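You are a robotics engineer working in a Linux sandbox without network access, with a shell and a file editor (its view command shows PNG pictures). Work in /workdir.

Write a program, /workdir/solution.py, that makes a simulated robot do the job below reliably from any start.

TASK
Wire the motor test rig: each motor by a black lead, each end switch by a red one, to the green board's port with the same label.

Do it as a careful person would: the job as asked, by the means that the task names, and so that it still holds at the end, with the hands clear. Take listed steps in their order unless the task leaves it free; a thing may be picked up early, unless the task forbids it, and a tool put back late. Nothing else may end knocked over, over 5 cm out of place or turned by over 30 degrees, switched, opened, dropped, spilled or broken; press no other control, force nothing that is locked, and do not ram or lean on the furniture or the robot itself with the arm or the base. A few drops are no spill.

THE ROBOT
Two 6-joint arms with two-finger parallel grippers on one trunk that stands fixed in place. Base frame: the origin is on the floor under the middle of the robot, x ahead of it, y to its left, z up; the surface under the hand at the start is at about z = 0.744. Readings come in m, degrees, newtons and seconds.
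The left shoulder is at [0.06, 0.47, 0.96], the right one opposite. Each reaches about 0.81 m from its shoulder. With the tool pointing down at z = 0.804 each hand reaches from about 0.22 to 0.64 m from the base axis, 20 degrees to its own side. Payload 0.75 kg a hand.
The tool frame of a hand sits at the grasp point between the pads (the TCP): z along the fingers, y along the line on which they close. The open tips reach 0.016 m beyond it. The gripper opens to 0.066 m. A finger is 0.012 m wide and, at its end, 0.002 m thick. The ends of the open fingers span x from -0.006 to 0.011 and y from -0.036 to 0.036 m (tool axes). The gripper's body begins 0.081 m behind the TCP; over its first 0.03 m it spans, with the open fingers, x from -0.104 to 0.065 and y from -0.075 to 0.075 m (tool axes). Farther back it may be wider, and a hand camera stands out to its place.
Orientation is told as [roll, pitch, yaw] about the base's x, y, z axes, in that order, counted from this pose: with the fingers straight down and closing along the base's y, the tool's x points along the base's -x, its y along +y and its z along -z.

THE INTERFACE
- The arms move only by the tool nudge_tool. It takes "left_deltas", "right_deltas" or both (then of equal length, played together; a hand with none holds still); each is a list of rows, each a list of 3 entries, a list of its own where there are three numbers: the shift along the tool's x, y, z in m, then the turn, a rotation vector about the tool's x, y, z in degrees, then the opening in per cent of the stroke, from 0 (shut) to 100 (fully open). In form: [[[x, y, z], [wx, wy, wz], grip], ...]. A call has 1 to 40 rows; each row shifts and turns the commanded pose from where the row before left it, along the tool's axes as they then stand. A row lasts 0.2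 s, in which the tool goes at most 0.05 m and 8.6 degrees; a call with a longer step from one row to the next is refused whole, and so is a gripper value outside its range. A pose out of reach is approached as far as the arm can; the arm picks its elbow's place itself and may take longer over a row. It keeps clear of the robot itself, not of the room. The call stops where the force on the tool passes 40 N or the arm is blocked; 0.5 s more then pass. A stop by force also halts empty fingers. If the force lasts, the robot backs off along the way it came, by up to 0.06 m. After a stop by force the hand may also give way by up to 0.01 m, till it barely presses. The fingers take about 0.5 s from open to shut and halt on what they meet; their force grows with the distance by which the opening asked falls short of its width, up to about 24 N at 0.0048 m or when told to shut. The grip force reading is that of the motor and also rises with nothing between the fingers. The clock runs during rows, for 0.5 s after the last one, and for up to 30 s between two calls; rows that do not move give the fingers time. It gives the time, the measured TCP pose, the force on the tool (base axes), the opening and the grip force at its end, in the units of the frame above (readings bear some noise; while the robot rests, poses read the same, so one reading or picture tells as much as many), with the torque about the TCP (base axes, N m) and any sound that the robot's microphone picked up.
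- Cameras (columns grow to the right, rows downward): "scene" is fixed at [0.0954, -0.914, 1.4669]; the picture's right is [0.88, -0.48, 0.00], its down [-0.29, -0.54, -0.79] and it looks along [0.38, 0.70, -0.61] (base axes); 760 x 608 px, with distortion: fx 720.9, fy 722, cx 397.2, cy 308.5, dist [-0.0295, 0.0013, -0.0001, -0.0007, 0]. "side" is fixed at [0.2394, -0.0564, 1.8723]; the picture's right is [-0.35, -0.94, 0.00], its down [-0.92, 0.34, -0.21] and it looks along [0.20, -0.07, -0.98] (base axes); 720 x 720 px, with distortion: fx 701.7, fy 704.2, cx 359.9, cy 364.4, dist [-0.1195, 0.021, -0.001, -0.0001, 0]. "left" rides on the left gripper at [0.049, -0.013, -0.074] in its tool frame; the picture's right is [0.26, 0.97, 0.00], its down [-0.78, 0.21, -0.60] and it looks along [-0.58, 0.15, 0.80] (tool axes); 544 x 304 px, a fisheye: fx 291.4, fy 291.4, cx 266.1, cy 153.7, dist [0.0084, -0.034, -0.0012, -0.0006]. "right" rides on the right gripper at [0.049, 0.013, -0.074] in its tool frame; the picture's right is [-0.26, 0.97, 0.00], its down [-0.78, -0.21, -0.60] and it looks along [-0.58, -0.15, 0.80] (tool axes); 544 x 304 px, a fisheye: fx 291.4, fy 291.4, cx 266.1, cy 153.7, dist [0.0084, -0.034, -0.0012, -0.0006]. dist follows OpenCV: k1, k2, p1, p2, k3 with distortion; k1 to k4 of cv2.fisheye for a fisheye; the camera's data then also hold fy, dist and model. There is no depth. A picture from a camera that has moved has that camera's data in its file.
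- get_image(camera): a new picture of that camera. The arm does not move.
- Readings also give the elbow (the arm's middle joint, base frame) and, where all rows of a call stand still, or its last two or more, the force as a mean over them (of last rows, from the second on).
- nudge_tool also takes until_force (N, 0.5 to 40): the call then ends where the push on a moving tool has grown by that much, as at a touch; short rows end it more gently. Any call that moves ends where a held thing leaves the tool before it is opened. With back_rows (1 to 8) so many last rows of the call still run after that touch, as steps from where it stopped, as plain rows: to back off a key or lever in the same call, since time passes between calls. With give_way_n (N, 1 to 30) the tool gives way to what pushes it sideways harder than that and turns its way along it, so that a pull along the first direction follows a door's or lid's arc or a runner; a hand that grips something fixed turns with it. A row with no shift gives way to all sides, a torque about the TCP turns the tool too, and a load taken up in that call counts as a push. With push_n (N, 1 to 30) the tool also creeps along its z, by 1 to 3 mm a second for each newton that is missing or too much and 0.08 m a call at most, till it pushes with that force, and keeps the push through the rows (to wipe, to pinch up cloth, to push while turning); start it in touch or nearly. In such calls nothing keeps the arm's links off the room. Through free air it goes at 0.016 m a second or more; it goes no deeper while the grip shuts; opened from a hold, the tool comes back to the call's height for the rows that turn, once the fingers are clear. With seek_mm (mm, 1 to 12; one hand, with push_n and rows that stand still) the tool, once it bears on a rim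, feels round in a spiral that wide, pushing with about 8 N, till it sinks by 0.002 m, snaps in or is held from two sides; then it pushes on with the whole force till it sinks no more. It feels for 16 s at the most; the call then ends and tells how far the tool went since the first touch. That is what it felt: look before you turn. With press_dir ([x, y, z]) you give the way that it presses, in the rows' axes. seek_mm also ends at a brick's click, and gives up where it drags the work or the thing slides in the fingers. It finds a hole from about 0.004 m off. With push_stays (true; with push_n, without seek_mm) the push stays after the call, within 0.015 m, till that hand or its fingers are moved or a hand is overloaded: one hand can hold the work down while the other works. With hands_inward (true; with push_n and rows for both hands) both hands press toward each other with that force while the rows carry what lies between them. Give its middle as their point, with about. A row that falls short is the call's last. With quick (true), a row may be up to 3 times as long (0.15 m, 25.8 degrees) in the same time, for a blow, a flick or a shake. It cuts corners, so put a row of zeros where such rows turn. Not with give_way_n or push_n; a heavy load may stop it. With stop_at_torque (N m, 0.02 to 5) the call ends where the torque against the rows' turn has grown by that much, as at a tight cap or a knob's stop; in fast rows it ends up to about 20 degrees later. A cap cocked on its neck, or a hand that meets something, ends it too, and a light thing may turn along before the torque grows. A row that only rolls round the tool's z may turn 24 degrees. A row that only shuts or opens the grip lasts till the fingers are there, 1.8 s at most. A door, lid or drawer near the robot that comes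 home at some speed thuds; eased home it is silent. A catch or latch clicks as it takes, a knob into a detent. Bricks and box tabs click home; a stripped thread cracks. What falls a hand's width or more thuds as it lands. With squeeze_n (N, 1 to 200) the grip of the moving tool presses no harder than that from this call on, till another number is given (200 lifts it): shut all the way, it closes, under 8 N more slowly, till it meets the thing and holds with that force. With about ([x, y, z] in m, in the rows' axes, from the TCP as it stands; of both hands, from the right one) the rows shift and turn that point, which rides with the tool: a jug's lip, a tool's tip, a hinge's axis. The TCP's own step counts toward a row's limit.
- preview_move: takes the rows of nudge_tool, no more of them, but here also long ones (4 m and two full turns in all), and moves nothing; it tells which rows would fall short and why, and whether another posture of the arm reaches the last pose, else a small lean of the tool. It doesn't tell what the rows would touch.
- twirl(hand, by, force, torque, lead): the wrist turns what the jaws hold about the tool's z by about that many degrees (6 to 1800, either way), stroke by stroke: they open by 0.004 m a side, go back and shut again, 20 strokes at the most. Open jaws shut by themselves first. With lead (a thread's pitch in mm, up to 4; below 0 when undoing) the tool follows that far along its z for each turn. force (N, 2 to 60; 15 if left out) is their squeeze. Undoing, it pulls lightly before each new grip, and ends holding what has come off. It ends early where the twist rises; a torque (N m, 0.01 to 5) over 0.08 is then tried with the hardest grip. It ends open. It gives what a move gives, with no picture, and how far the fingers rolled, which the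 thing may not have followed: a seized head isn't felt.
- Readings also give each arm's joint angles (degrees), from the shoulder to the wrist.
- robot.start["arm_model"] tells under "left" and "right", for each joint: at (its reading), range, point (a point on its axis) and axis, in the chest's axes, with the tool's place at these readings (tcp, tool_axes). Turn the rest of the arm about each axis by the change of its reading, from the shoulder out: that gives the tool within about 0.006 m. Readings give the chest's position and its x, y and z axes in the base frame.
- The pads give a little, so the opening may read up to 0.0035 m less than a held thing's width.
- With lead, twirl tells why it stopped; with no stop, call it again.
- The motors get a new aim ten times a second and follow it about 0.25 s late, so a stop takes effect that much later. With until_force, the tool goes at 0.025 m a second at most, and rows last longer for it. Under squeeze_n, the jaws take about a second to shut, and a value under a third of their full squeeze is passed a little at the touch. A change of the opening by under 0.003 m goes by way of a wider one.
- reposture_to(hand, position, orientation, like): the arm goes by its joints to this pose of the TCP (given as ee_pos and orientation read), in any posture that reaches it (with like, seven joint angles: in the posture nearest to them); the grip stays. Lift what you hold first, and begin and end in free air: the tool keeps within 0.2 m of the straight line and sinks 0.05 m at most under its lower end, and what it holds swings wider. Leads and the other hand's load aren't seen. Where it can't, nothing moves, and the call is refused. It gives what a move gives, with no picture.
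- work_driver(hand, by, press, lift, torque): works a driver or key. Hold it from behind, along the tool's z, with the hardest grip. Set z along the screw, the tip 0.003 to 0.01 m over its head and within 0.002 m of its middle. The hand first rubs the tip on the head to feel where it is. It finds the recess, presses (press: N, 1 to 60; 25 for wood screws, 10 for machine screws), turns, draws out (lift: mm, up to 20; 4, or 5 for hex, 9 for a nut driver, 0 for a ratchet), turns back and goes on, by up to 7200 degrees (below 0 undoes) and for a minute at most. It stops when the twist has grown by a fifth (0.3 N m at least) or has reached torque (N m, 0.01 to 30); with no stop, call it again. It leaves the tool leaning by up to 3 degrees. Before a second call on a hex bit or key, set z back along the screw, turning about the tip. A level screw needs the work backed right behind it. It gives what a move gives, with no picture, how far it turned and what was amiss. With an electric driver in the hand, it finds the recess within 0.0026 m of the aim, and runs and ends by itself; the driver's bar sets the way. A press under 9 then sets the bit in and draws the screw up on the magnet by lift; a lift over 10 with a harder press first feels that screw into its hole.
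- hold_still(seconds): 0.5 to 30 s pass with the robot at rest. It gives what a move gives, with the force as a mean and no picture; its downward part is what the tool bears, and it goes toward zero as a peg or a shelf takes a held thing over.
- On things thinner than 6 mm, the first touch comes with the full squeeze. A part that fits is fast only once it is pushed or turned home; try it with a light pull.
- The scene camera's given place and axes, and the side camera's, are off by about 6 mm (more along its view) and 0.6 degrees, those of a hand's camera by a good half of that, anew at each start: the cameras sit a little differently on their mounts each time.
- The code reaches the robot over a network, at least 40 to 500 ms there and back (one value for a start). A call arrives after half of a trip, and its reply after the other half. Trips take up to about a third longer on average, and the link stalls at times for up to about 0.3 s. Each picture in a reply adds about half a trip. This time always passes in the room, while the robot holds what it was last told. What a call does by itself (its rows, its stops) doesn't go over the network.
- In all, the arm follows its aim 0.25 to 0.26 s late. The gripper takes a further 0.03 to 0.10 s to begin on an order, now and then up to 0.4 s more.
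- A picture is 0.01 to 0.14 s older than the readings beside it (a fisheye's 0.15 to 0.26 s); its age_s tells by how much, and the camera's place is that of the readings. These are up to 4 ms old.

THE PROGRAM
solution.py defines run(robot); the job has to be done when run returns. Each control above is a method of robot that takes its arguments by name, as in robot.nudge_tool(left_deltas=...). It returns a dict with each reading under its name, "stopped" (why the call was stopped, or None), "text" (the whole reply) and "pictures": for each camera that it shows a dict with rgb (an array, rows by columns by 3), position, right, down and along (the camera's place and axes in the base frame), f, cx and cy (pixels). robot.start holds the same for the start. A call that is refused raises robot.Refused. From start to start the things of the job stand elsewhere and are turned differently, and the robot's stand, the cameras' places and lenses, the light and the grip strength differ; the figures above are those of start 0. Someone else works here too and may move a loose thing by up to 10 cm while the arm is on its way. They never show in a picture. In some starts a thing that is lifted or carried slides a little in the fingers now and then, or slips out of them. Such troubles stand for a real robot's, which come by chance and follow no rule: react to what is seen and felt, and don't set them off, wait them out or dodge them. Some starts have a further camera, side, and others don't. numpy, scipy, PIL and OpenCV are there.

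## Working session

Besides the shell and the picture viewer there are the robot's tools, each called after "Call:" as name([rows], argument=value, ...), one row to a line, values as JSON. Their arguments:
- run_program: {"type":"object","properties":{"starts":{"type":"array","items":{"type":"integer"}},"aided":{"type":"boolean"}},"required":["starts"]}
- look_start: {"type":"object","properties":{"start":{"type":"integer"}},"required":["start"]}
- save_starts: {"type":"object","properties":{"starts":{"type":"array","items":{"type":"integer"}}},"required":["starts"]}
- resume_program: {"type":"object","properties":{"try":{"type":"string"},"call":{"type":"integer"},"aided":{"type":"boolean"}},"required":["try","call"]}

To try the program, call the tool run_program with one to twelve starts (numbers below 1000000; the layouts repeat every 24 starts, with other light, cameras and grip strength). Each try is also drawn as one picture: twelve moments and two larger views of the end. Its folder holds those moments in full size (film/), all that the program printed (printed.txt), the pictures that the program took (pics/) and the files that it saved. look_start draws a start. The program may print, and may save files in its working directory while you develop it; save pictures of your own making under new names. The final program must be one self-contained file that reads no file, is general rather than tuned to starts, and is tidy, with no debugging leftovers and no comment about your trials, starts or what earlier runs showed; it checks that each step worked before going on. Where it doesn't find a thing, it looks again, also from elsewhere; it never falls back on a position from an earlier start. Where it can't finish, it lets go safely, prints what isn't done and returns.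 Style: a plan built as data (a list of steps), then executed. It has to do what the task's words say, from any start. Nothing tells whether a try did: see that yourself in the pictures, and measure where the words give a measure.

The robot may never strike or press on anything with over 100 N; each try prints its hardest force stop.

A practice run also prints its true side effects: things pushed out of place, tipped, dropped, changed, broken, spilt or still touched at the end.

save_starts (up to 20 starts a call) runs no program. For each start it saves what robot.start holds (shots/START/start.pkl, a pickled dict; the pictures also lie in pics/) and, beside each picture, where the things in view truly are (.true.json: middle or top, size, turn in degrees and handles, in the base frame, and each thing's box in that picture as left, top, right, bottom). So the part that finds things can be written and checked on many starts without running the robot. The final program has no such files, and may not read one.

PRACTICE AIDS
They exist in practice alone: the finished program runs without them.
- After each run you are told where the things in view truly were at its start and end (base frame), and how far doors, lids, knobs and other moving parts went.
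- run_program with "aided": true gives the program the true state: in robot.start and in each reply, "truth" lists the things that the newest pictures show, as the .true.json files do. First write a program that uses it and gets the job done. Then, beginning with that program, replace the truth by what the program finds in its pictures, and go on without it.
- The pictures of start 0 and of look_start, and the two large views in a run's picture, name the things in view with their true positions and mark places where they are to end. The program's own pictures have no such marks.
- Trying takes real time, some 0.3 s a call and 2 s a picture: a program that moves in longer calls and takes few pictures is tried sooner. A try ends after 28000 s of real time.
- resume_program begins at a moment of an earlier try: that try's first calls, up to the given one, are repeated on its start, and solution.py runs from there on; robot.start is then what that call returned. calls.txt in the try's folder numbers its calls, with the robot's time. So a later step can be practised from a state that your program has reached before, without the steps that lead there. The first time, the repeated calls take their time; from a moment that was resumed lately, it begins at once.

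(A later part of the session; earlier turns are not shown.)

View /workdir/v/m.png

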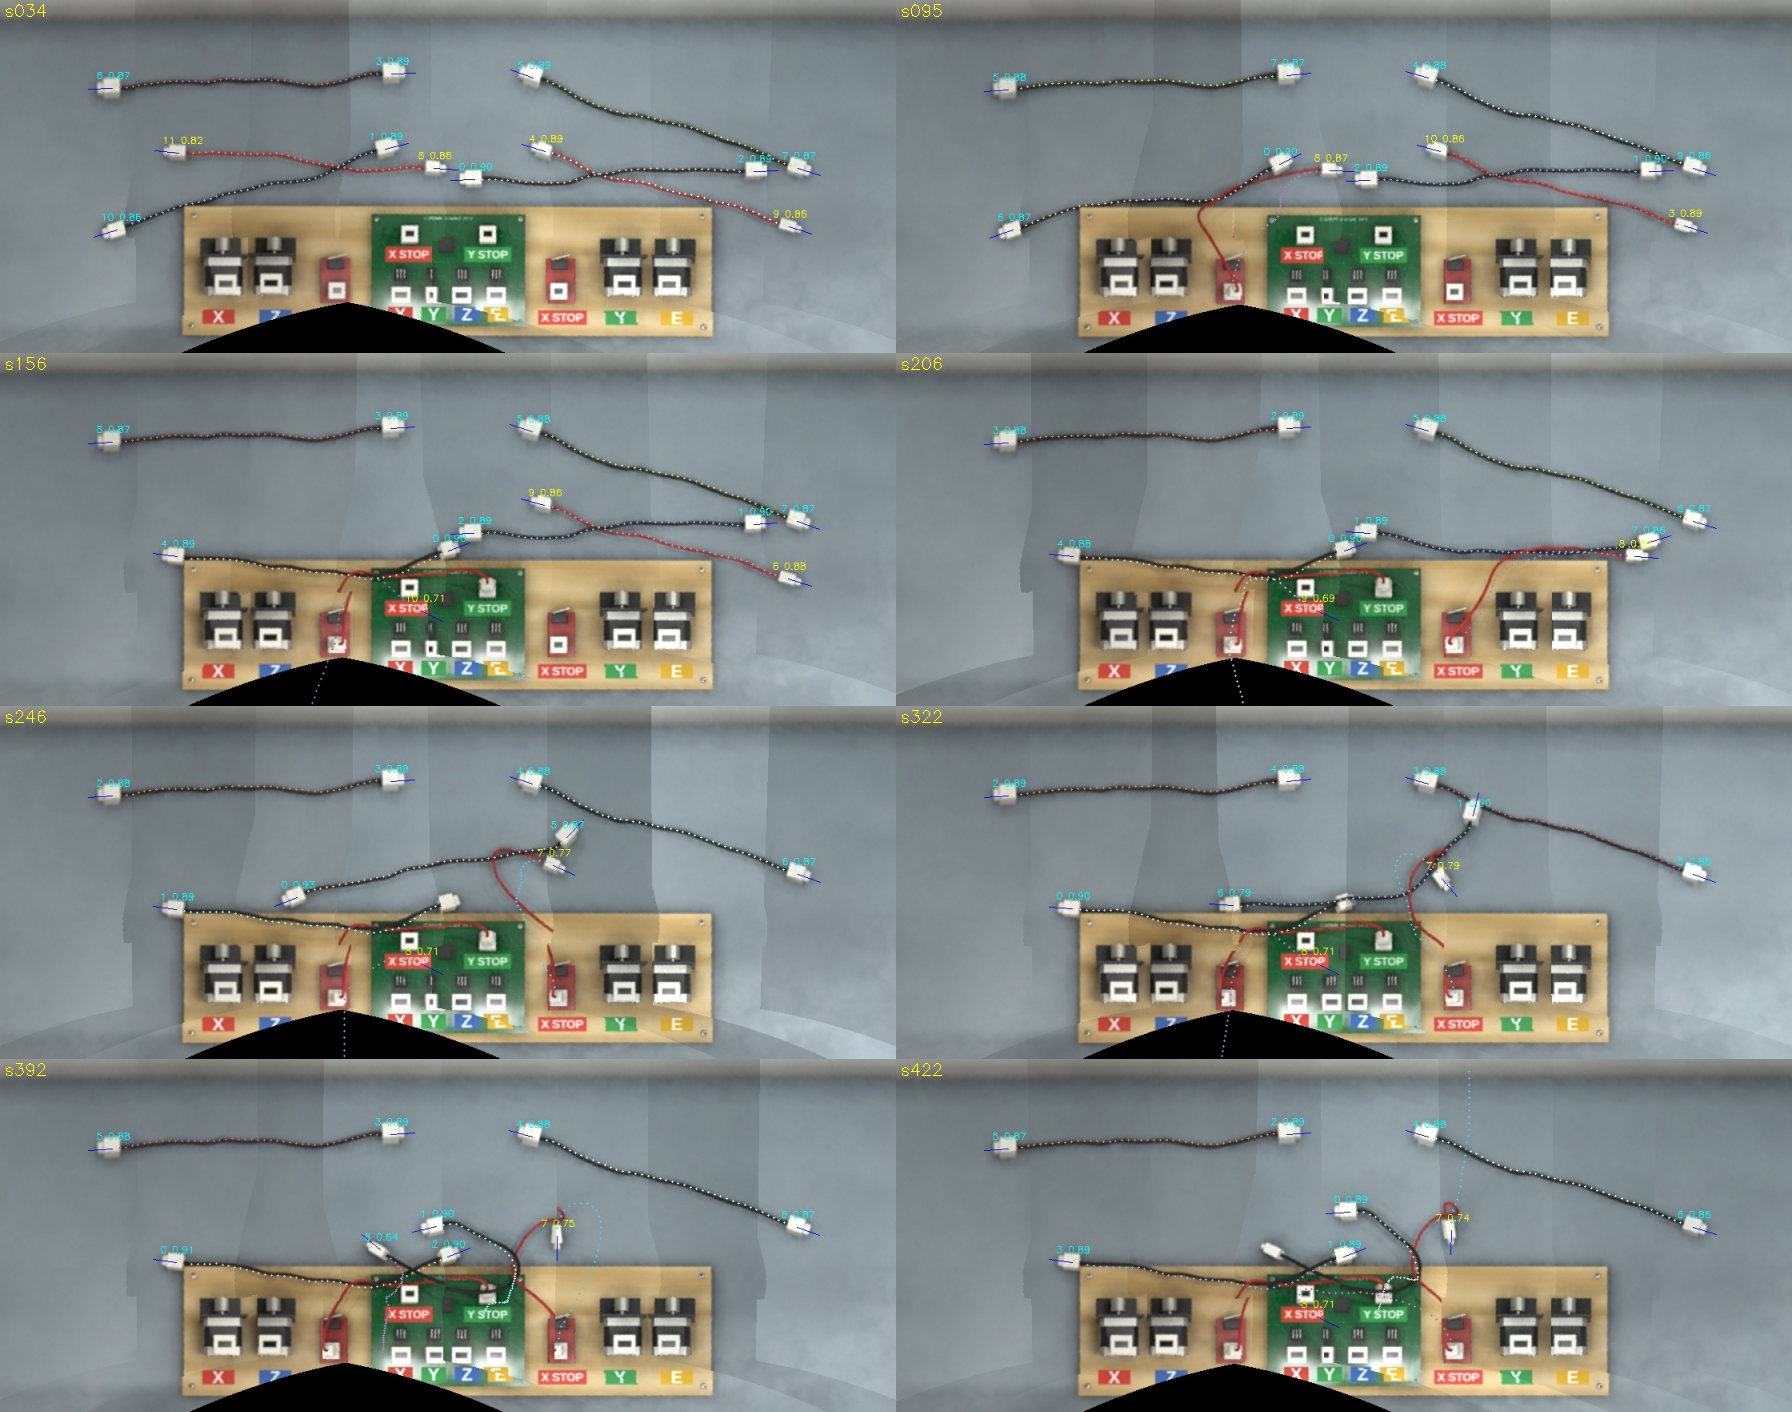

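```bash
cd /workdir; ls; wc -l parts/*.py dev.py; cat parts/p1_base.py parts/p2_models.py
```

```text
__pycache__
build.sh
core.py
dbg.py
dev.py
lib.py
old
parts
pics
runs
shots
solution.py
st1.pkl
start0
sv.py
t1.py
t2.py
t3.py
t4.py
v
  190 parts/p1_base.py
  150 parts/p2_models.py
  229 parts/p3_arm.py
   32 parts/p4_find.py
  176 parts/p5_leads.py
  124 parts/p6_room.py
  329 parts/p7_job.py
  123 dev.py
 1353 total
import functools
import math

import cv2
import numpy as np
from scipy.spatial.transform import Rotation

UP = np.array([0.0, 0.0, 1.0])
TABLE_Z = 0.74

def unit(v):
    v = np.asarray(v, float)
    return v / (np.sqrt((v * v).sum(-1, keepdims=True)) + 1e-12)

def cross(a, b):
    a, b = np.asarray(a, float), np.asarray(b, float)
    return a[..., [1, 2, 0]] * b[..., [2, 0, 1]] - a[..., [2, 0, 1]] * b[..., [1, 2, 0]]

def turn(vector):
    return Rotation.from_rotvec(vector).as_matrix()

def about(axis, degrees):
    c, s = math.cos(math.radians(degrees)), math.sin(math.radians(degrees))
    R, i, j = np.eye(3), (axis + 1) % 3, (axis + 2) % 3
    R[i, i], R[i, j], R[j, i], R[j, j] = c, -s, s, c
    return R

def rotvec(R):
    return Rotation.from_matrix(R).as_rotvec()

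def angle(a, b):
    return float(np.degrees(np.arccos(np.clip(unit(a) @ unit(b), -1, 1))))

class Pose:
    """A rigid frame: rotation R and origin p."""
    def __init__(self, R=np.eye(3), p=(0, 0, 0)):
        self.R, self.p = np.array(R, float), np.array(p, float)
    def __matmul__(self, other):
        return Pose(self.R @ other.R, self(other.p))
    def __call__(self, points):
        return np.asarray(points) @ self.R.T + self.p
    @property
    def inv(self):
        return Pose(self.R.T, -self.p @ self.R)
    def shifted(self, shift):
        return Pose(self.R, self.p + shift)
    def turned(self, R, centre):
        return Pose(R @ self.R, R @ (self.p - centre) + centre)

DOWN = np.diag([-1.0, 1.0, -1.0])
def tool(yaw=0.0, lean=0.0):
    """Tool axes; lean > 0 lowers the hand camera's side."""
    return about(2, yaw) @ about(1, -lean) @ DOWN

# ---------------------------------------------------------------- pictures
class View:
    def __init__(self, picture):
        self.rgb = picture["rgb"]
        self.img = cv2.GaussianBlur(self.rgb.astype(np.float32), (0, 0), 0.7)
        u, _, v = np.linalg.svd(np.column_stack([picture["right"], picture["down"], picture["along"]]))
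        self.pose = Pose(u @ v, picture["position"])
        self.f = np.array([picture["f"], picture.get("fy", picture["f"])])
        self.c = np.array([picture["cx"], picture["cy"]])
        self.k = np.r_[picture.get("dist", []), np.zeros(5)]
        self.fisheye = picture.get("model") == "fisheye"
        self.size = np.array(self.rgb.shape[1::-1])
        self.rim = np.pad(np.zeros(self.size[::-1] - 6, np.float32), 3, constant_values=1)
        if self.fisheye:
            rows, columns = np.indices(self.rim.shape)
            self.rim[np.hypot(columns - self.c[0], rows - self.c[1]) > 1.02 * self.f[0]] = 1
        self.blocked = self.rim

    def project(self, points):
        q, k = (np.asarray(points) - self.pose.p) @ self.pose.R, self.k
        r = np.hypot(q[..., 0], q[..., 1]) + 1e-12
        t = np.arctan2(r, q[..., 2])
        if self.fisheye:
            s = np.minimum(t, 1.15) ** 2
            xy = q[..., :2] * (t * (1 + s * (k[0] + s * (k[1] + s * (k[2] + s * k[3])))) / r)[..., None]
        else:
            xy = q[..., :2] * (np.tan(np.minimum(t, 1.0)) / r)[..., None]
            a, b = xy[..., 0], xy[..., 1]
            s = a * a + b * b
            xy = xy * (1 + s * (k[0] + s * (k[1] + s * k[4])))[..., None] + np.stack(
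                [2 * k[2] * a * b + k[3] * (s + 2 * a * a), k[2] * (s + 2 * b * b) + 2 * k[3] * a * b], -1)
        return xy * self.f + self.c

    def rays(self, uv):
        xy, k = (np.asarray(uv, float) - self.c) / self.f, self.k
        seen = np.linalg.norm(xy, axis=-1) + 1e-12
        t = seen
        for _ in range(10):
            s = t * t
            t = seen / (1 + s * (k[0] + s * (k[1] + (s * (k[2] + s * k[3]) if self.fisheye else 0))))
        t = t if self.fisheye else np.arctan(t)
        return np.concatenate([xy * (np.sin(t) / seen)[..., None], np.cos(t)[..., None]], -1) @ self.pose.R.T

    def on_plane(self, uv, z):
        d = self.rays(uv)
        return self.pose.p + d * ((z - self.pose.p[2]) / np.minimum(d[..., 2], -1e-3))[..., None]

    def sample(self, uv, image=None):
        image = self.img if image is None else image
        m = np.asarray(uv, np.float32)
        out = cv2.remap(image, m.reshape(m.shape[0], -1, 2), None, cv2.INTER_LINEAR, borderMode=cv2.BORDER_REPLICATE)
        return out.reshape(m.shape[:-1] + image.shape[2:])

    def shows(self, uv):
        return self.sample(uv, self.blocked) < 0.01


def across(view, points, tangents, outward):
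    """The pixels of edge points and their outward normals in the picture."""
    u = view.project(points)
    t = view.project(points + 1e-4 * tangents) - u
    n = unit(np.stack([-t[:, 1], t[:, 0]], 1))
    return u, n * np.where(np.sum(n * (view.project(points + 1e-4 * outward) - u), 1) < 0, -1, 1)[:, None]


def find_edges(view, points, tangents, outward, colours, reach):
    """Seeks each model edge across its direction; gives pixel, normal, offset, shown and found."""
    u, n = across(view, points, tangents, outward)
    s = np.arange(-reach - 1.5, reach + 1.51, 0.5)
    profile = view.sample(u[:, None] + s[None, :, None] * n[:, None])
    step, s = profile[:, :-2] - profile[:, 2:], s[1:-1]
    g = np.where(colours.any(1)[:, None], np.einsum("nsc,nc->ns", step, colours), np.linalg.norm(step, axis=2))
    peak = (g[:, 1:-1] >= g[:, :-2]) & (g[:, 1:-1] > g[:, 2:]) & (g[:, 1:-1] > 4)
    score = np.where(peak, np.maximum(g[:, 1:-1], 0) ** 0.4 * np.exp(-0.5 * (s[1:-1] / reach) ** 2), 0)
    i, j = np.arange(len(u)), score.argmax(1) + 1
    a, b, c = g[i, j - 1], g[i, j], g[i, j + 1]
    offset = s[j] + 0.25 * (a - c) / np.minimum(a - 2 * b + c, -1e-6)
    shown = view.shows(u)
    found = shown & peak.any(1)
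    return u, n, np.where(found, offset, 0), shown, found


def spread(metres, degrees, axes=np.eye(3)):
    """The covariance of a pose: shifts along and turns about the given axes."""
    both = np.kron(np.eye(2), axes)
    return both @ np.diag(np.r_[np.ones(3) * metres, np.ones(3) * np.radians(degrees)] ** 2) @ both.T


class Fit:
    """A model's pose fitted to the edges in some pictures, with a prior about the first guess."""
    def __init__(self, views, model, pose, covariance, reaches, centre=None, moved=np.zeros(6)):
        centre, prior = pose.p if centre is None else centre, np.linalg.inv(covariance)
        pose, centre = pose.turned(turn(moved[3:]), centre).shifted(moved[:3]), centre + moved[:3]
        for reach in reaches:
            u, J, offset, shown, found = map(np.concatenate, zip(*[self.measure(view, model, pose, centre, reach) for view in views]))
            step = np.zeros(6)
            for scale in reach * np.array([1, 0.7, 0.5, 0.4, 0.4]):
                w = found / (1 + ((offset - J @ step) / scale) ** 2) ** 2 / max(reach / 2, 1) ** 2
                H = J.T @ (J * w[:, None]) + prior
                step = np.linalg.solve(H, J.T @ (w * offset) - prior @ moved)
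            pose = pose.turned(turn(step[3:]), centre).shifted(step[:3])
            centre, moved = centre + step[:3], moved + step
        self.pose, self.moved, self.u, self.shown = pose, moved, u, shown
        self.good = found & (np.abs(offset - J @ step) < 0.8)
        self.count = int(self.good.sum())
        self.share = self.count / max(shown.sum(), 1)
        self.covariance = np.linalg.inv(H)
        self.strain = float(moved @ prior @ moved)
        self.score = float(np.mean([edge_scores(view, model, pose, np.zeros((1, 3))) for view in views]))

    @staticmethod
    def measure(view, model, pose, centre, reach):
        E = model(pose.inv(view.pose.p))
        P = pose(E[:, :3])
        u, n, offset, shown, found = find_edges(view, P, E[:, 3:6] @ pose.R.T, E[:, 6:9] @ pose.R.T, E[:, 9:12], reach)
        G = np.stack([np.sum((view.project(P + 1e-5 * e) - u) * n, 1) / 1e-5 for e in np.eye(3)], 1)
        return u, np.hstack([G, cross(P - centre, G)]), offset, shown, found


def edge_scores(view, model, pose, shifts):
    """How well the model's edges show in the picture, for each shift of its pose (0 to 1)."""
    E = model(pose.inv(view.pose.p))
    P = pose(E[:, :3])
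    _, n = across(view, P, E[:, 3:6] @ pose.R.T, E[:, 6:9] @ pose.R.T)
    u = view.project(P + shifts[:, None])
    step = view.sample(u - 1.2 * n) - view.sample(u + 1.2 * n)
    g = np.where(E[:, 9:12].any(1), np.einsum("snc,nc->sn", step, E[:, 9:12]), np.linalg.norm(step, axis=2))
    return np.where(view.shows(u), np.maximum(g, 0) / (np.abs(g) + 18), 0.3).mean(1)


def edge(a, b, outward, colour, count, inset=0.05):
    a, b = np.asarray(a, float), np.asarray(b, float)
    E, s = np.empty((count, 12)), inset + (1 - 2 * inset) * (np.arange(count) + 0.5) / count
    E[:, :3], E[:, 3:6], E[:, 6:9], E[:, 9:] = a + s[:, None] * (b - a), unit(b - a), outward, colour
    return E

# ---------------------------------------------------------------- the rig
COLOURS = dict(wood=(190, 150, 90), board=(35, 90, 45), white=(215, 210, 195), red=(180, 50, 40), green=(60, 145, 65),
               blue=(55, 90, 155), yellow=(200, 150, 40), table=(115, 125, 130), dark=(40, 40, 40), grey=(120, 120, 115))
PLANK_Z, BOARD_Z = 0.009, 0.0168
BOARD_PORTS = [(-0.030, y, 0.0276) for y in (0.06, 0.02, -0.02, -0.06)] + [(0.0411, y, 0.0276) for y in (0.05, -0.05)]
PART_PORTS = [(-0.0191, y, 0.0618) for y in (0.285, 0.215, -0.215, -0.285)] + [(-0.025, y, 0.0258) for y in (0.142, -0.142)]
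PORTS = np.array(BOARD_PORTS + PART_PORTS)
WIDE = np.array([1, 1, 1, 1, 0, 0] * 2, bool)
LABELS = np.array([(-0.053, y, BOARD_Z, 0.018, 0.030) for _, y, _ in BOARD_PORTS[:4]]
                  + [(0.0192, y, BOARD_Z, 0.018, 0.056) for _, y, _ in BOARD_PORTS[4:]]
                  + [(-0.057, y, PLANK_Z, 0.018, 0.04 if abs(y) > 0.2 else 0.06) for _, y, _ in PART_PORTS])
LABEL_COLOURS = "red green blue yellow red green red blue green yellow green red".split()
# Boxes standing on the table: middle x, middle y, top z, size x, size y.
SOLIDS = np.array([(0, 0, PLANK_Z, 0.159, 0.659), (0, 0, BOARD_Z, 0.135, 0.19)]
                  + [(*p, 0.019, 0.022 if wide else 0.019) for p, wide in zip(PORTS, WIDE)]
                  + [(-0.007, y, 0.025, 0.015, 0.015) for _, y, _ in BOARD_PORTS[:4]]
                  + [box for _, y, _ in PART_PORTS[:4] for box in ((-0.009, y, 0.051, 0.044, 0.043), (0.014, y, 0.056, 0.004, 0.05), (0.027, y, 0.038, 0.024, 0.015))]
                  + [(0.009, y, 0.019, 0.02, 0.022) for _, y, _ in PART_PORTS[4:]])

def outline(x, y, z, a, b, inside, outside, counts):
    colour = unit(np.subtract(COLOURS[inside], COLOURS[outside]))
    corners = [np.array([x + i * a / 2, y + j * b / 2, z]) for i, j in ((1, 1), (-1, 1), (-1, -1), (1, -1))]
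    return np.vstack([edge(corners[i], corners[(i + 1) % 4], out, colour, counts[i % 2])
                      for i, out in enumerate(((0, 1, 0), (-1, 0, 0), (0, -1, 0), (1, 0, 0)))])

def rig_edges():
    parts = [outline(0, 0, PLANK_Z, 0.1588, 0.6586, "wood", "table", (16, 70)), outline(0, 0, BOARD_Z, 0.135, 0.1898, "board", "wood", (16, 24))]
    for i, (port, wide) in enumerate(zip(PORTS, WIDE)):
        parts.append(outline(*port, 0.019, 0.022 if wide else 0.019, "white", "grey", (5, 6)))
        parts.append(outline(*port, 0.0065, 0.0137 if wide else 0.0096, "dark", "white", (2, 4)))
        parts.append(outline(*LABELS[i], LABEL_COLOURS[i], "board" if i < 6 else "wood", (4, 8)))
    parts += [outline(-0.013, y, 0.011, 0.055, 0.038, "red", "wood", (10, 5)) for _, y, _ in PART_PORTS[4:]]
    return np.vstack(parts)

RIG_EDGES = rig_edges()

def unhidden(points, eye, solids=SOLIDS):
    half = np.column_stack([solids[:, 3:] / 2 - 5e-4, solids[:, 2] - 5e-4])
    middle = np.column_stack([solids[:, :2], np.zeros(len(solids))])
    d = (eye - points)[:, None] + 1e-12
    a, b = (middle - half - points[:, None]) / d, (middle + half - points[:, None]) / d
    return ~(np.maximum(a, b).min(-1) > np.maximum(np.minimum(a, b).max(-1), 0)).any(1)

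def rig_heights():
    heights = np.zeros((200, 700))
    for x, y, z, a, b in SOLIDS[np.argsort(SOLIDS[:, 2])] * 1000:
        heights[round(x - a / 2) + 100:round(x + a / 2) + 100, round(y - b / 2) + 350:round(y + b / 2) + 350] = z / 1000
    return heights

HEIGHTS = rig_heights()

def floor_height(points):
    """The height of the rig, or 0 for the table, under points in the rig's frame."""
    return HEIGHTS[np.clip(points[..., 0] * 1000 + 100, 0, 199).astype(int), np.clip(points[..., 1] * 1000 + 350, 0, 699).astype(int)]

def rig_model(eye):
    return RIG_EDGES[unhidden(RIG_EDGES[:, :3], eye)]

# ---------------------------------------------------------------- plugs
THICK, BODY, NOSE = 0.011, 0.0197, 0.0073
LEAD_RADIUS, ROUND = 0.0018, 0.001
WARM, DARKER = unit([1.0, 0.6, 0.25]), -unit([0.2, 1.0, 1.0])

class PlugShape:
    """Origin at the shoulder, x through the thickness, y across the width, z along the nose."""
    def __init__(self, width, nose_width):
        self.width = width
        half = np.array([THICK, width, BODY]) / 2
        signs = np.array([(a, b, c) for a in (-1, 1) for b in (-1, 1) for c in (-1, 1)])
        self.half, self.middle = half, np.array([0, 0, -BODY / 2])
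        self.body = signs * (half - ROUND) + self.middle
        self.nose = np.vstack([np.column_stack([signs[::2, :2] * (np.array([0.005, nose_width]) / 2 - inset), np.full(4, z)])
                               for inset, z in ((0, 0), (0, NOSE - 0.0015), (0.001, NOSE))])

    def __call__(self, eye):
        ahead = unit(-eye)
        side = unit(cross(ahead, [0.3, 0.5, 0.8]))
        basis = np.column_stack([side, cross(ahead, side)]) * np.linalg.norm(eye)
        flat = lambda P: (P - eye) @ basis / ((P - eye) @ ahead)[..., None]
        body, nose = [V[cv2.convexHull((1000 * flat(V)).astype(np.float32), returnPoints=False)[:, 0]] for V in (self.body, self.nose)]

        def beyond(part, E):
            rim = flat(part)
            normal = unit((np.roll(rim, -1, 0) - rim)[:, ::-1] * [1, -1])
            normal *= np.sign(np.sum(normal * (rim - rim.mean(0)), 1))[:, None]
            return E[np.sum((flat(E[:, :3])[:, None] - rim) * normal, 2).max(1) > 0.0004 + ROUND]

        out = []
        for own, other in ((body, nose), (nose, body)):
            lengths = np.linalg.norm(flat(own) - flat(np.roll(own, -1, 0)), axis=1)
            for a, b, length in zip(own, np.roll(own, -1, 0), lengths):
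                if length > 0.0013:
                    outward = unit(cross(b - a, a - eye))
                    outward *= np.sign(outward @ (a - own.mean(0)))
                    colour, rim = WARM * (max(a[2], b[2]) > -BODY / 2), outward * ROUND * (own is body)
                    E = edge(a + rim, b + rim, outward, colour, int(length / 0.0012), 0.0)
                    out.append(beyond(other, E) if own is nose or eye[2] > 0 else E)
        facing = np.sign(eye - self.middle) * (np.abs(eye - self.middle) - self.half > 0.14 * np.linalg.norm(eye))
        for i, j, k in ((0, 1, 2), (0, 2, 1), (1, 2, 0)):
            if facing[i] and facing[j]:
                along = np.eye(3)[k] * self.half[k]
                corner = self.middle + (self.half - 0.3 * ROUND) * facing * (1 - np.eye(3)[k])
                out.append(edge(corner - along, corner + along, np.eye(3)[i], np.zeros(3), int(self.half[k] / 0.0007), 0.08))
        root, near = np.array([0, 0, -BODY]), unit(eye * [1, 1, 0])
        for s in (1, -1):
            side = s * cross(near, UP)
            E = edge(root + side * LEAD_RADIUS, root + side * LEAD_RADIUS - 0.005 * UP, side, DARKER, 5)
            out.append(E if eye[2] < -BODY else beyond(body, E))
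        if eye[2] < -BODY:
            out.append(edge(*(root + LEAD_RADIUS * (0.95 * near + s * 0.5 * side) for s in (1, -1)), near, DARKER, 8))
        return np.vstack(out)

SHAPES = {True: PlugShape(0.017, 0.012), False: PlugShape(0.013, 0.0082)}

def lying(heading):
    """Axes of a plug that lies flat with its nose along the heading (radians)."""
    nose = np.array([np.cos(heading), np.sin(heading), 0])
    return np.column_stack([UP, cross(nose, UP), nose])


def seek_plug(view, wide, guesses, shifts, covariance, reaches):
    """The best fit of a plug, begun from the most promising of these poses, each at its best shift."""
    found = []
    for pose in guesses:
        scores = edge_scores(view, SHAPES[wide], pose, shifts)
        found.append((scores.max(), pose.shifted(shifts[scores.argmax()])))
    fits = [Fit([view], SHAPES[wide], pose, covariance, reaches, pose([0, 0, -0.01])) for _, pose in sorted(found, key=lambda f: -f[0])[:3]]
    return max(fits, key=lambda fit: fit.score)


def plug_in_hand(view, wide, guess, slide, swing):
    """Seeks the held plug round a guess in the tool's frame, slid and swung by up to so much."""
    view.blocked = view.rim
    steps = np.arange(-slide, slide + 1e-4, 0.0006)
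    shifts = np.array([(x, 0, z) for x in steps for z in steps]) @ view.tool.R.T
    guesses = [view.tool @ guess.turned(about(1, a), PINCH) for a in np.arange(-swing, swing + 1, 4)]
    return seek_plug(view, wide, guesses, shifts, spread([0.001, 0.0004, 0.001], [1.5, 4, 1.5], view.tool.R), (3, 2, 2))


def plug_at_rest(view, wide, guess, within):
    """Seeks a lying plug round a guess: flat at first, and then tilted."""
    shifts, middle = plane_grid(-within, within, -within, within, 0, 0.0009).reshape(-1, 3), guess([0, 0, -0.01])
    guesses = [guess.turned(about(2, a), middle) for a in np.arange(-1, 1.1, 0.5) * within * 1300]
    fit = seek_plug(view, wide, guesses, shifts, spread([0.0015, 0.002, 0.002], [6, 5, 5], guess.R), (6, 4, 3, 2, 2))
    if fit.score < 0.6:
        guesses = [guess.turned(guess.R @ about(1, a) @ about(2, b) @ guess.R.T, middle).shifted(0.00015 * max(abs(a), abs(b)) * UP)
                   for a in (-35, -18, 0, 18, 35) for b in (-25, 0, 25)]
        tilted = seek_plug(view, wide, guesses, shifts, spread(0.003, 10), (8, 6, 4, 3, 2, 2))
        fit = tilted if tilted.score > fit.score + 0.04 else fit
    return fit
```

```bash
cd /workdir; cat parts/p3_arm.py parts/p4_find.py
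```

```text
# ---------------------------------------------------------------- arms
SIDES = ("left", "right")
SHOULDERS = {"left": np.array([0.06, 0.47, 0.96]), "right": np.array([0.06, -0.47, 0.96])}
UPPER, FORE, HAND = 0.3059, 0.3, 0.2
FLANGE = np.array([[0, 0, 1.0], [0, 1, 0], [-1, 0, 0]])
PINCH = np.array([0.004, 0.0, 0.016])
STROKE = 0.066

def joints_of(side, pose):
    w = pose.p - HAND * pose.R[:, 2] - SHOULDERS[side]
    d, azimuth = np.linalg.norm(w), np.degrees(np.arctan2(w[1], w[0]))
    rise = np.degrees(np.arcsin(w[2] / d))
    upper = rise + np.degrees(np.arccos(np.clip((UPPER ** 2 + d * d - FORE ** 2) / (2 * UPPER * d), -1, 1)))
    fore = rise - np.degrees(np.arccos(np.clip((FORE ** 2 + d * d - UPPER ** 2) / (2 * FORE * d), -1, 1)))
    M = (about(2, azimuth) @ about(1, -fore)).T @ pose.R @ FLANGE.T
    wrist = np.degrees([np.arctan2(M[1, 0], -M[2, 0]), np.arccos(np.clip(M[0, 0], -1, 1)), np.arctan2(M[0, 1], M[0, 2])])
    return np.r_[azimuth, -upper, upper - fore, wrist]

def pose_of(side, q):
    A = about(2, q[0]) @ about(1, q[1])
    B = A @ about(1, q[2])
    R = B @ about(0, q[3]) @ about(1, q[4]) @ about(0, q[5]) @ FLANGE
    return Pose(R, SHOULDERS[side] + UPPER * A[:, 0] + FORE * B[:, 0] + HAND * R[:, 2])

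def stretch(side, pose):
    return float(np.linalg.norm(pose.p - HAND * pose.R[:, 2] - SHOULDERS[side]))

def within_reach(side, pose, longest=0.594):
    """Whether the arm takes this pose well inside its joints' ranges and with its wrist bent."""
    if not 0.15 < stretch(side, pose) < longest:
        return False
    q = joints_of(side, pose)
    return abs(q[3]) < 75 and 12 < q[4] < 120 and abs(q[5]) < 166

def finger_edges(opening):
    y, dark = opening / 2, -unit([1, 1, 1])
    one = np.vstack([edge((-0.0006, y, 0.016), (-0.0188, y + 0.005, -0.034), (0, -1, 0), dark, 25, 0.02),
                     edge((-0.0006, y, 0.016), (0.0089, y, 0.016), (0, -1, 0), dark, 8),
                     edge((0.0089, y + 0.0033, 0.016), (0.0169, y + 0.0204, -0.024), (0.7, 0.7, 0), dark, 25, 0.02)])
    return np.vstack([one, one * ([1, -1, 1] * 3 + [1, 1, 1])])

FINGER_PARTS = [np.array(part) / 1000 for part in (
    [(-0.6, 0, 16), (8.9, 0, 16), (8.9, 3.3, 16), (-0.6, 3.3, 16), (-24, 6.5, -48), (22, 6.5, -48), (22, 30, -48), (-24, 30, -48)],
    [(x, y, z) for x, z in ((22, -40), (29, -46), (30, -56), (10, -62)) for y in (5, 33)],
    [(x, y, z) for x in (-30, 20) for y in (7, 45) for z in (-55, -62)])]


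class Calibration:
    """A Kalman filter over the rig's place and the errors of both arms, fed by pictures of the rig.

    Each arm has six joint offsets, a tilt and a shift of its base, and a turn of its hand."""
    ARM = np.r_[0.7, 0.8, 0.8, 2.2, 2.2, 2.5, 0.7, 0.7, 0.002, 0.002, 0.002, 0.3, 0.3, 0.3]
    SLOTS = {"left": slice(3, 17), "right": slice(17, 31)}

    def __init__(self, x, y, yaw):
        self.scale = np.r_[0.012, 0.012, 1.0, self.ARM, self.ARM]
        self.x, self.P = np.r_[x, y, yaw, np.zeros(28)], np.diag(self.scale ** 2)

    def rig(self, x=None):
        x = self.x if x is None else x
        return Pose(about(2, x[2]), (x[0], x[1], TABLE_Z))

    def errors(self, side, x):
        e = x[self.SLOTS[side]]
        base = Pose().turned(about(0, e[6]) @ about(1, e[7]), SHOULDERS[side]).shifted(e[8:11])
        return base, e[:6], Pose().turned(turn(np.radians(e[11:])), PINCH)

    def true(self, side, read, x=None):
        base, offsets, hand = self.errors(side, self.x if x is None else x)
        return base @ pose_of(side, joints_of(side, read) + offsets) @ hand

    def joints(self, side, true):
        base, offsets, hand = self.errors(side, self.x)
        return joints_of(side, base.inv @ true @ hand.inv) - offsets

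    def observe(self, side, read, view, learn=True):
        """Fits the rig in a hand's picture; gives the fit, or None where the rig isn't made out."""
        rig, centre, J = self.rig(), view.tool(PINCH), np.zeros((6, len(self.x)))
        for i in np.r_[0:3, self.SLOTS[side]]:
            x = self.x + 0.01 * self.scale[i] * np.eye(len(self.x))[i]
            change = view.tool @ self.true(side, read, x).inv @ self.rig(x) @ rig.inv
            J[:, i] = np.r_[change(centre) - centre, rotvec(change.R)] / (0.01 * self.scale[i])
        S = J @ self.P @ J.T + spread(0.0008, 0.25)
        unsure = np.sqrt(np.trace(S[:3, :3])) > 0.005
        guesses = [np.zeros(6)] + (list(np.random.default_rng(0).normal(size=(12, 6)) @ np.linalg.cholesky(S).T) if unsure else [])
        best = None
        for guess in guesses:
            fit = Fit([view], rig_model, rig, S, (20, 14, 10, 8, 5, 3, 2, 2) if unsure else (8, 6, 4, 3, 2, 2), centre, guess)
            best = fit if best is None or fit.count > best.count else best
            if best.share > 0.85:
                break
        if best.share < 0.55 or best.count < (150 if unsure else 25) or best.strain > 60:
            return None
        if learn:
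            gain = self.P @ J.T @ np.linalg.inv(S)
            self.x, self.P = self.x + gain @ best.moved, self.P - gain @ (S - best.covariance) @ gain.T
        return best


class Arm:
    """One arm with its camera. Poses are true ones; only aim and read are in the motors' terms."""
    SLACK = np.array([[0.25, -0.35, -0.1, 0.05, 0.15, 0.15], [-0.2, -1.1, -0.7, -0.3, -0.15, -0.15]])

    def __init__(self, robot, side, calibration):
        self.robot, self.side, self.calibration, self.heard = robot, side, calibration, ""
        self.note(robot.start)
        self.aim, self.adrift, self.grip, self.slack = self.read, True, 100.0, self.SLACK.copy()
        s = 1 if side == "right" else -1
        u, _, v = np.linalg.svd(np.array([[-0.2553 * s, -0.777, -0.5755], [0.9669, -0.205 * s, -0.152 * s], [0, -0.595, 0.8036]]))
        self.told_mount = self.mount = Pose(u @ v, (0.049, 0.013 * s, -0.074))

    def note(self, reply):
        self.reply, self.heard = reply, self.heard + str(reply.get("heard") or "")
        R = Rotation.from_euler("xyz", reply[self.side + "_orientation"], degrees=True).as_matrix() @ DOWN
        self.read = Pose(R, reply[self.side + "_ee_pos"])
        self.opening, self.force = reply[self.side + "_opening"], np.array(reply[self.side + "_wrist_force"])

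    @property
    def pose(self):
        return self.calibration.true(self.side, self.read)

    @property
    def goal(self):
        return self.calibration.true(self.side, self.aim)

    def look(self, learn=True):
        """A picture, placed by the rig where that shows."""
        view = View(self.robot.get_image(camera=self.side)["pictures"][self.side])
        self.read = view.pose @ self.told_mount.inv
        view.pose, view.fingers = self.mount, np.zeros(view.blocked.shape, np.uint8)
        for s in (1, -1):
            for part in FINGER_PARTS:
                P = (part + [0, self.opening / 2, 0]) * [1, s, 1]
                P = np.vstack([(P[:, None] * k + P * (1 - k)).reshape(-1, 3) for k in (0.25, 0.5)])
                cv2.fillConvexPoly(view.fingers, cv2.convexHull(np.round(view.project(P)).astype(np.int32)), 1)
        view.blocked = np.maximum(view.rim, cv2.dilate(view.fingers, np.ones((5, 5))))
        view.tool = self.pose
        view.pose = view.tool @ self.mount
        view.rig = self.calibration.observe(self.side, self.read, view, learn)
        if view.rig:
            view.tool = self.calibration.rig() @ view.rig.pose.inv @ view.tool
            view.pose = view.tool @ self.mount
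        return view

    def find_mount(self, picture):
        """Finds the camera's place on the hand from the open fingers."""
        view, edges = View(picture), finger_edges(self.opening)
        view.pose = self.told_mount
        fit = Fit([view], lambda eye: edges, Pose(), spread(0.003, 0.25), (20, 20, 14, 10, 8, 5, 3, 2, 2), view.pose.p)
        if fit.share > 0.75:
            self.mount = fit.pose.inv @ view.pose
        return fit

    def send(self, rows, **options):
        for i in range(0, len(rows), 40):
            self.note(self.robot.nudge_tool(**{self.side + "_deltas": rows[i:i + 40]}, **options))
            if self.reply["stopped"]:
                self.aim, self.adrift = self.read, True
                return False
        if "push_n" in options:
            self.aim, self.adrift = self.read, True
        return True

    def anchor(self):
        """After a push or a stop the motors' aim is unknown: sets it anew, in free air."""
        if self.adrift:
            aim = pose_of(self.side, joints_of(self.side, self.read) + self.SLACK.mean(0))
            self.note(self.robot.reposture_to(
                hand=self.side, position=aim.p.tolist(), like=self.reply[self.side + "_joint angles"],
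                orientation=Rotation.from_matrix(aim.R @ DOWN).as_euler("xyz", degrees=True).tolist()))
            self.aim, self.adrift = aim, False

    def between(self, a, b, count):
        """Poses from a to b along a straight line, the wrist rolling within its range."""
        shares = np.arange(1, count + 1) / count
        poses = [Pose(a.R @ turn(s * rotvec(a.R.T @ b.R)), a.p + s * (b.p - a.p)) for s in shares]
        first, last = joints_of(self.side, a)[5], joints_of(self.side, b)[5]
        if abs(last - first) > 60:
            swing = unit(cross(a.R[:, 2], b.R[:, 2])) * np.radians(angle(a.R[:, 2], b.R[:, 2]))
            for i, s in enumerate(shares):
                pose = Pose(turn(s * swing) @ a.R, poses[i].p)
                poses[i] = Pose(pose.R @ about(2, first + s * (last - first) - joints_of(self.side, pose)[5]), pose.p)
        return poses

    def rows(self, aims, step, sweep):
        rows = []
        for aim in aims:
            count = max(1, int(np.ceil(np.linalg.norm(aim.p - self.aim.p) / step)))
            while True:
                poses = [self.aim] + self.between(self.aim, aim, count)
                steps = [a.inv @ b for a, b in zip(poses, poses[1:])]
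                widest = max(np.degrees(np.linalg.norm(rotvec(s.R))) for s in steps)
                if widest <= sweep or count > 120:
                    break
                count = max(count + 1, int(count * widest / sweep))
            rows += [[s.p.tolist(), np.degrees(rotvec(s.R)).tolist(), self.grip] for s in steps]
            self.aim = aim
        return rows

    def drive(self, aims, step=0.04, sweep=8.0, rest=0, gap=None, **options):
        if gap is not None:
            self.grip = float(np.clip(100 * gap / STROKE, 0, 100))
        return self.send(self.rows(aims, step, sweep) + [[[0, 0, 0], [0, 0, 0], self.grip]] * rest, **options)

    def go(self, *goals, **options):
        lead = self.SLACK.mean(0)
        return self.drive([pose_of(self.side, self.calibration.joints(self.side, goal) + lead) for goal in goals], **options)

    def shift(self, *shifts, **options):
        """Moves the aim by these steps in the base's axes."""
        return self.drive([self.aim.shifted(s) for s in np.cumsum(shifts, 0)], **options)

    def settle(self, goal, within=0.0015, tries=4, point=PINCH):
        """Brings the hand to the goal, aiming each joint past it by its friction."""
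        want = self.calibration.joints(self.side, goal)
        for _ in range(tries):
            now = joints_of(self.side, self.read)
            way = np.where(np.abs(want - now) > 0.09, np.sign(want - now), 0)
            aim = np.where(way == 0, now + self.slack.mean(0), want + np.where(way > 0, *self.slack))
            if not self.drive([pose_of(self.side, aim)], step=0.012, sweep=4, rest=1):
                return False
            reached = joints_of(self.side, self.read)
            stuck = (reached - now) * way < 0.05
            for row, sign in enumerate((1, -1)):
                self.slack[row] += (way == sign) * np.where(stuck, 0.25 * sign, 0.7 * (aim - reached - self.slack[row]))
            self.slack = np.clip(self.slack, self.SLACK - [[0.5], [1.2]], self.SLACK + [[1.0], [0.5]])
            if np.all(np.abs(self.pose(point) - goal(point)) < within):
                break
        return True
# ---------------------------------------------------------------- finding things
def plane_grid(x0, x1, y0, y1, z, step):
    x, y = np.meshgrid(np.arange(x0, x1, step), np.arange(y0, y1, step), indexing="ij")
    return np.stack([x, y, np.full_like(x, z)], -1)


def locate_rig(views):
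    """Seeks a wooden plank with a green middle on the table; gives x, y, yaw and a score."""
    step, half = 0.004, np.array([0.2, 0.4])
    grid = plane_grid(-0.05, 0.9, -1.1, 1.1, TABLE_Z + 0.012, step)
    maps, weight = np.zeros(grid.shape[:2] + (2,), np.float32), np.ones(grid.shape[:2], np.float32)
    for view in views:
        u = view.project(grid)
        r, g, b = np.moveaxis(view.sample(u), -1, 0)
        total = r + g + b + 10
        wood = np.clip(((r - b) / total - 0.13) / 0.05, -1, 1)
        green = np.clip(((g - np.maximum(r, b)) / total - 0.05) / 0.04, -1, 1)
        seen = view.shows(u) & ((total > 170) | (green > 0.5))
        maps += np.stack([wood, green], -1) * seen[..., None]
        weight += seen
    maps /= weight[..., None]
    best = (0, 0, 0, -1)
    for yaw in np.arange(-30, 30.1, 1.5):
        x, y, _ = np.moveaxis(np.abs(plane_grid(-half[0], half[0], -half[1], half[1], 0, step) @ about(2, yaw)), -1, 0)
        within = lambda a, b: ((x < a) & (y < b)).astype(np.float32)
        board, plank = within(0.067, 0.095), within(0.08, 0.33)
        template = np.stack([2 * plank - within(0.11, 0.36) - 2 * board, 2 * board - within(0.09, 0.125)], -1)
        scores = cv2.matchTemplate(maps, template, cv2.TM_CCORR) / np.abs(template).sum()
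        i, j = np.unravel_index(scores.argmax(), scores.shape)
        if scores[i, j] > best[3]:
            best = (*(grid[i, j, :2] + half), yaw, scores[i, j])
    return best
```

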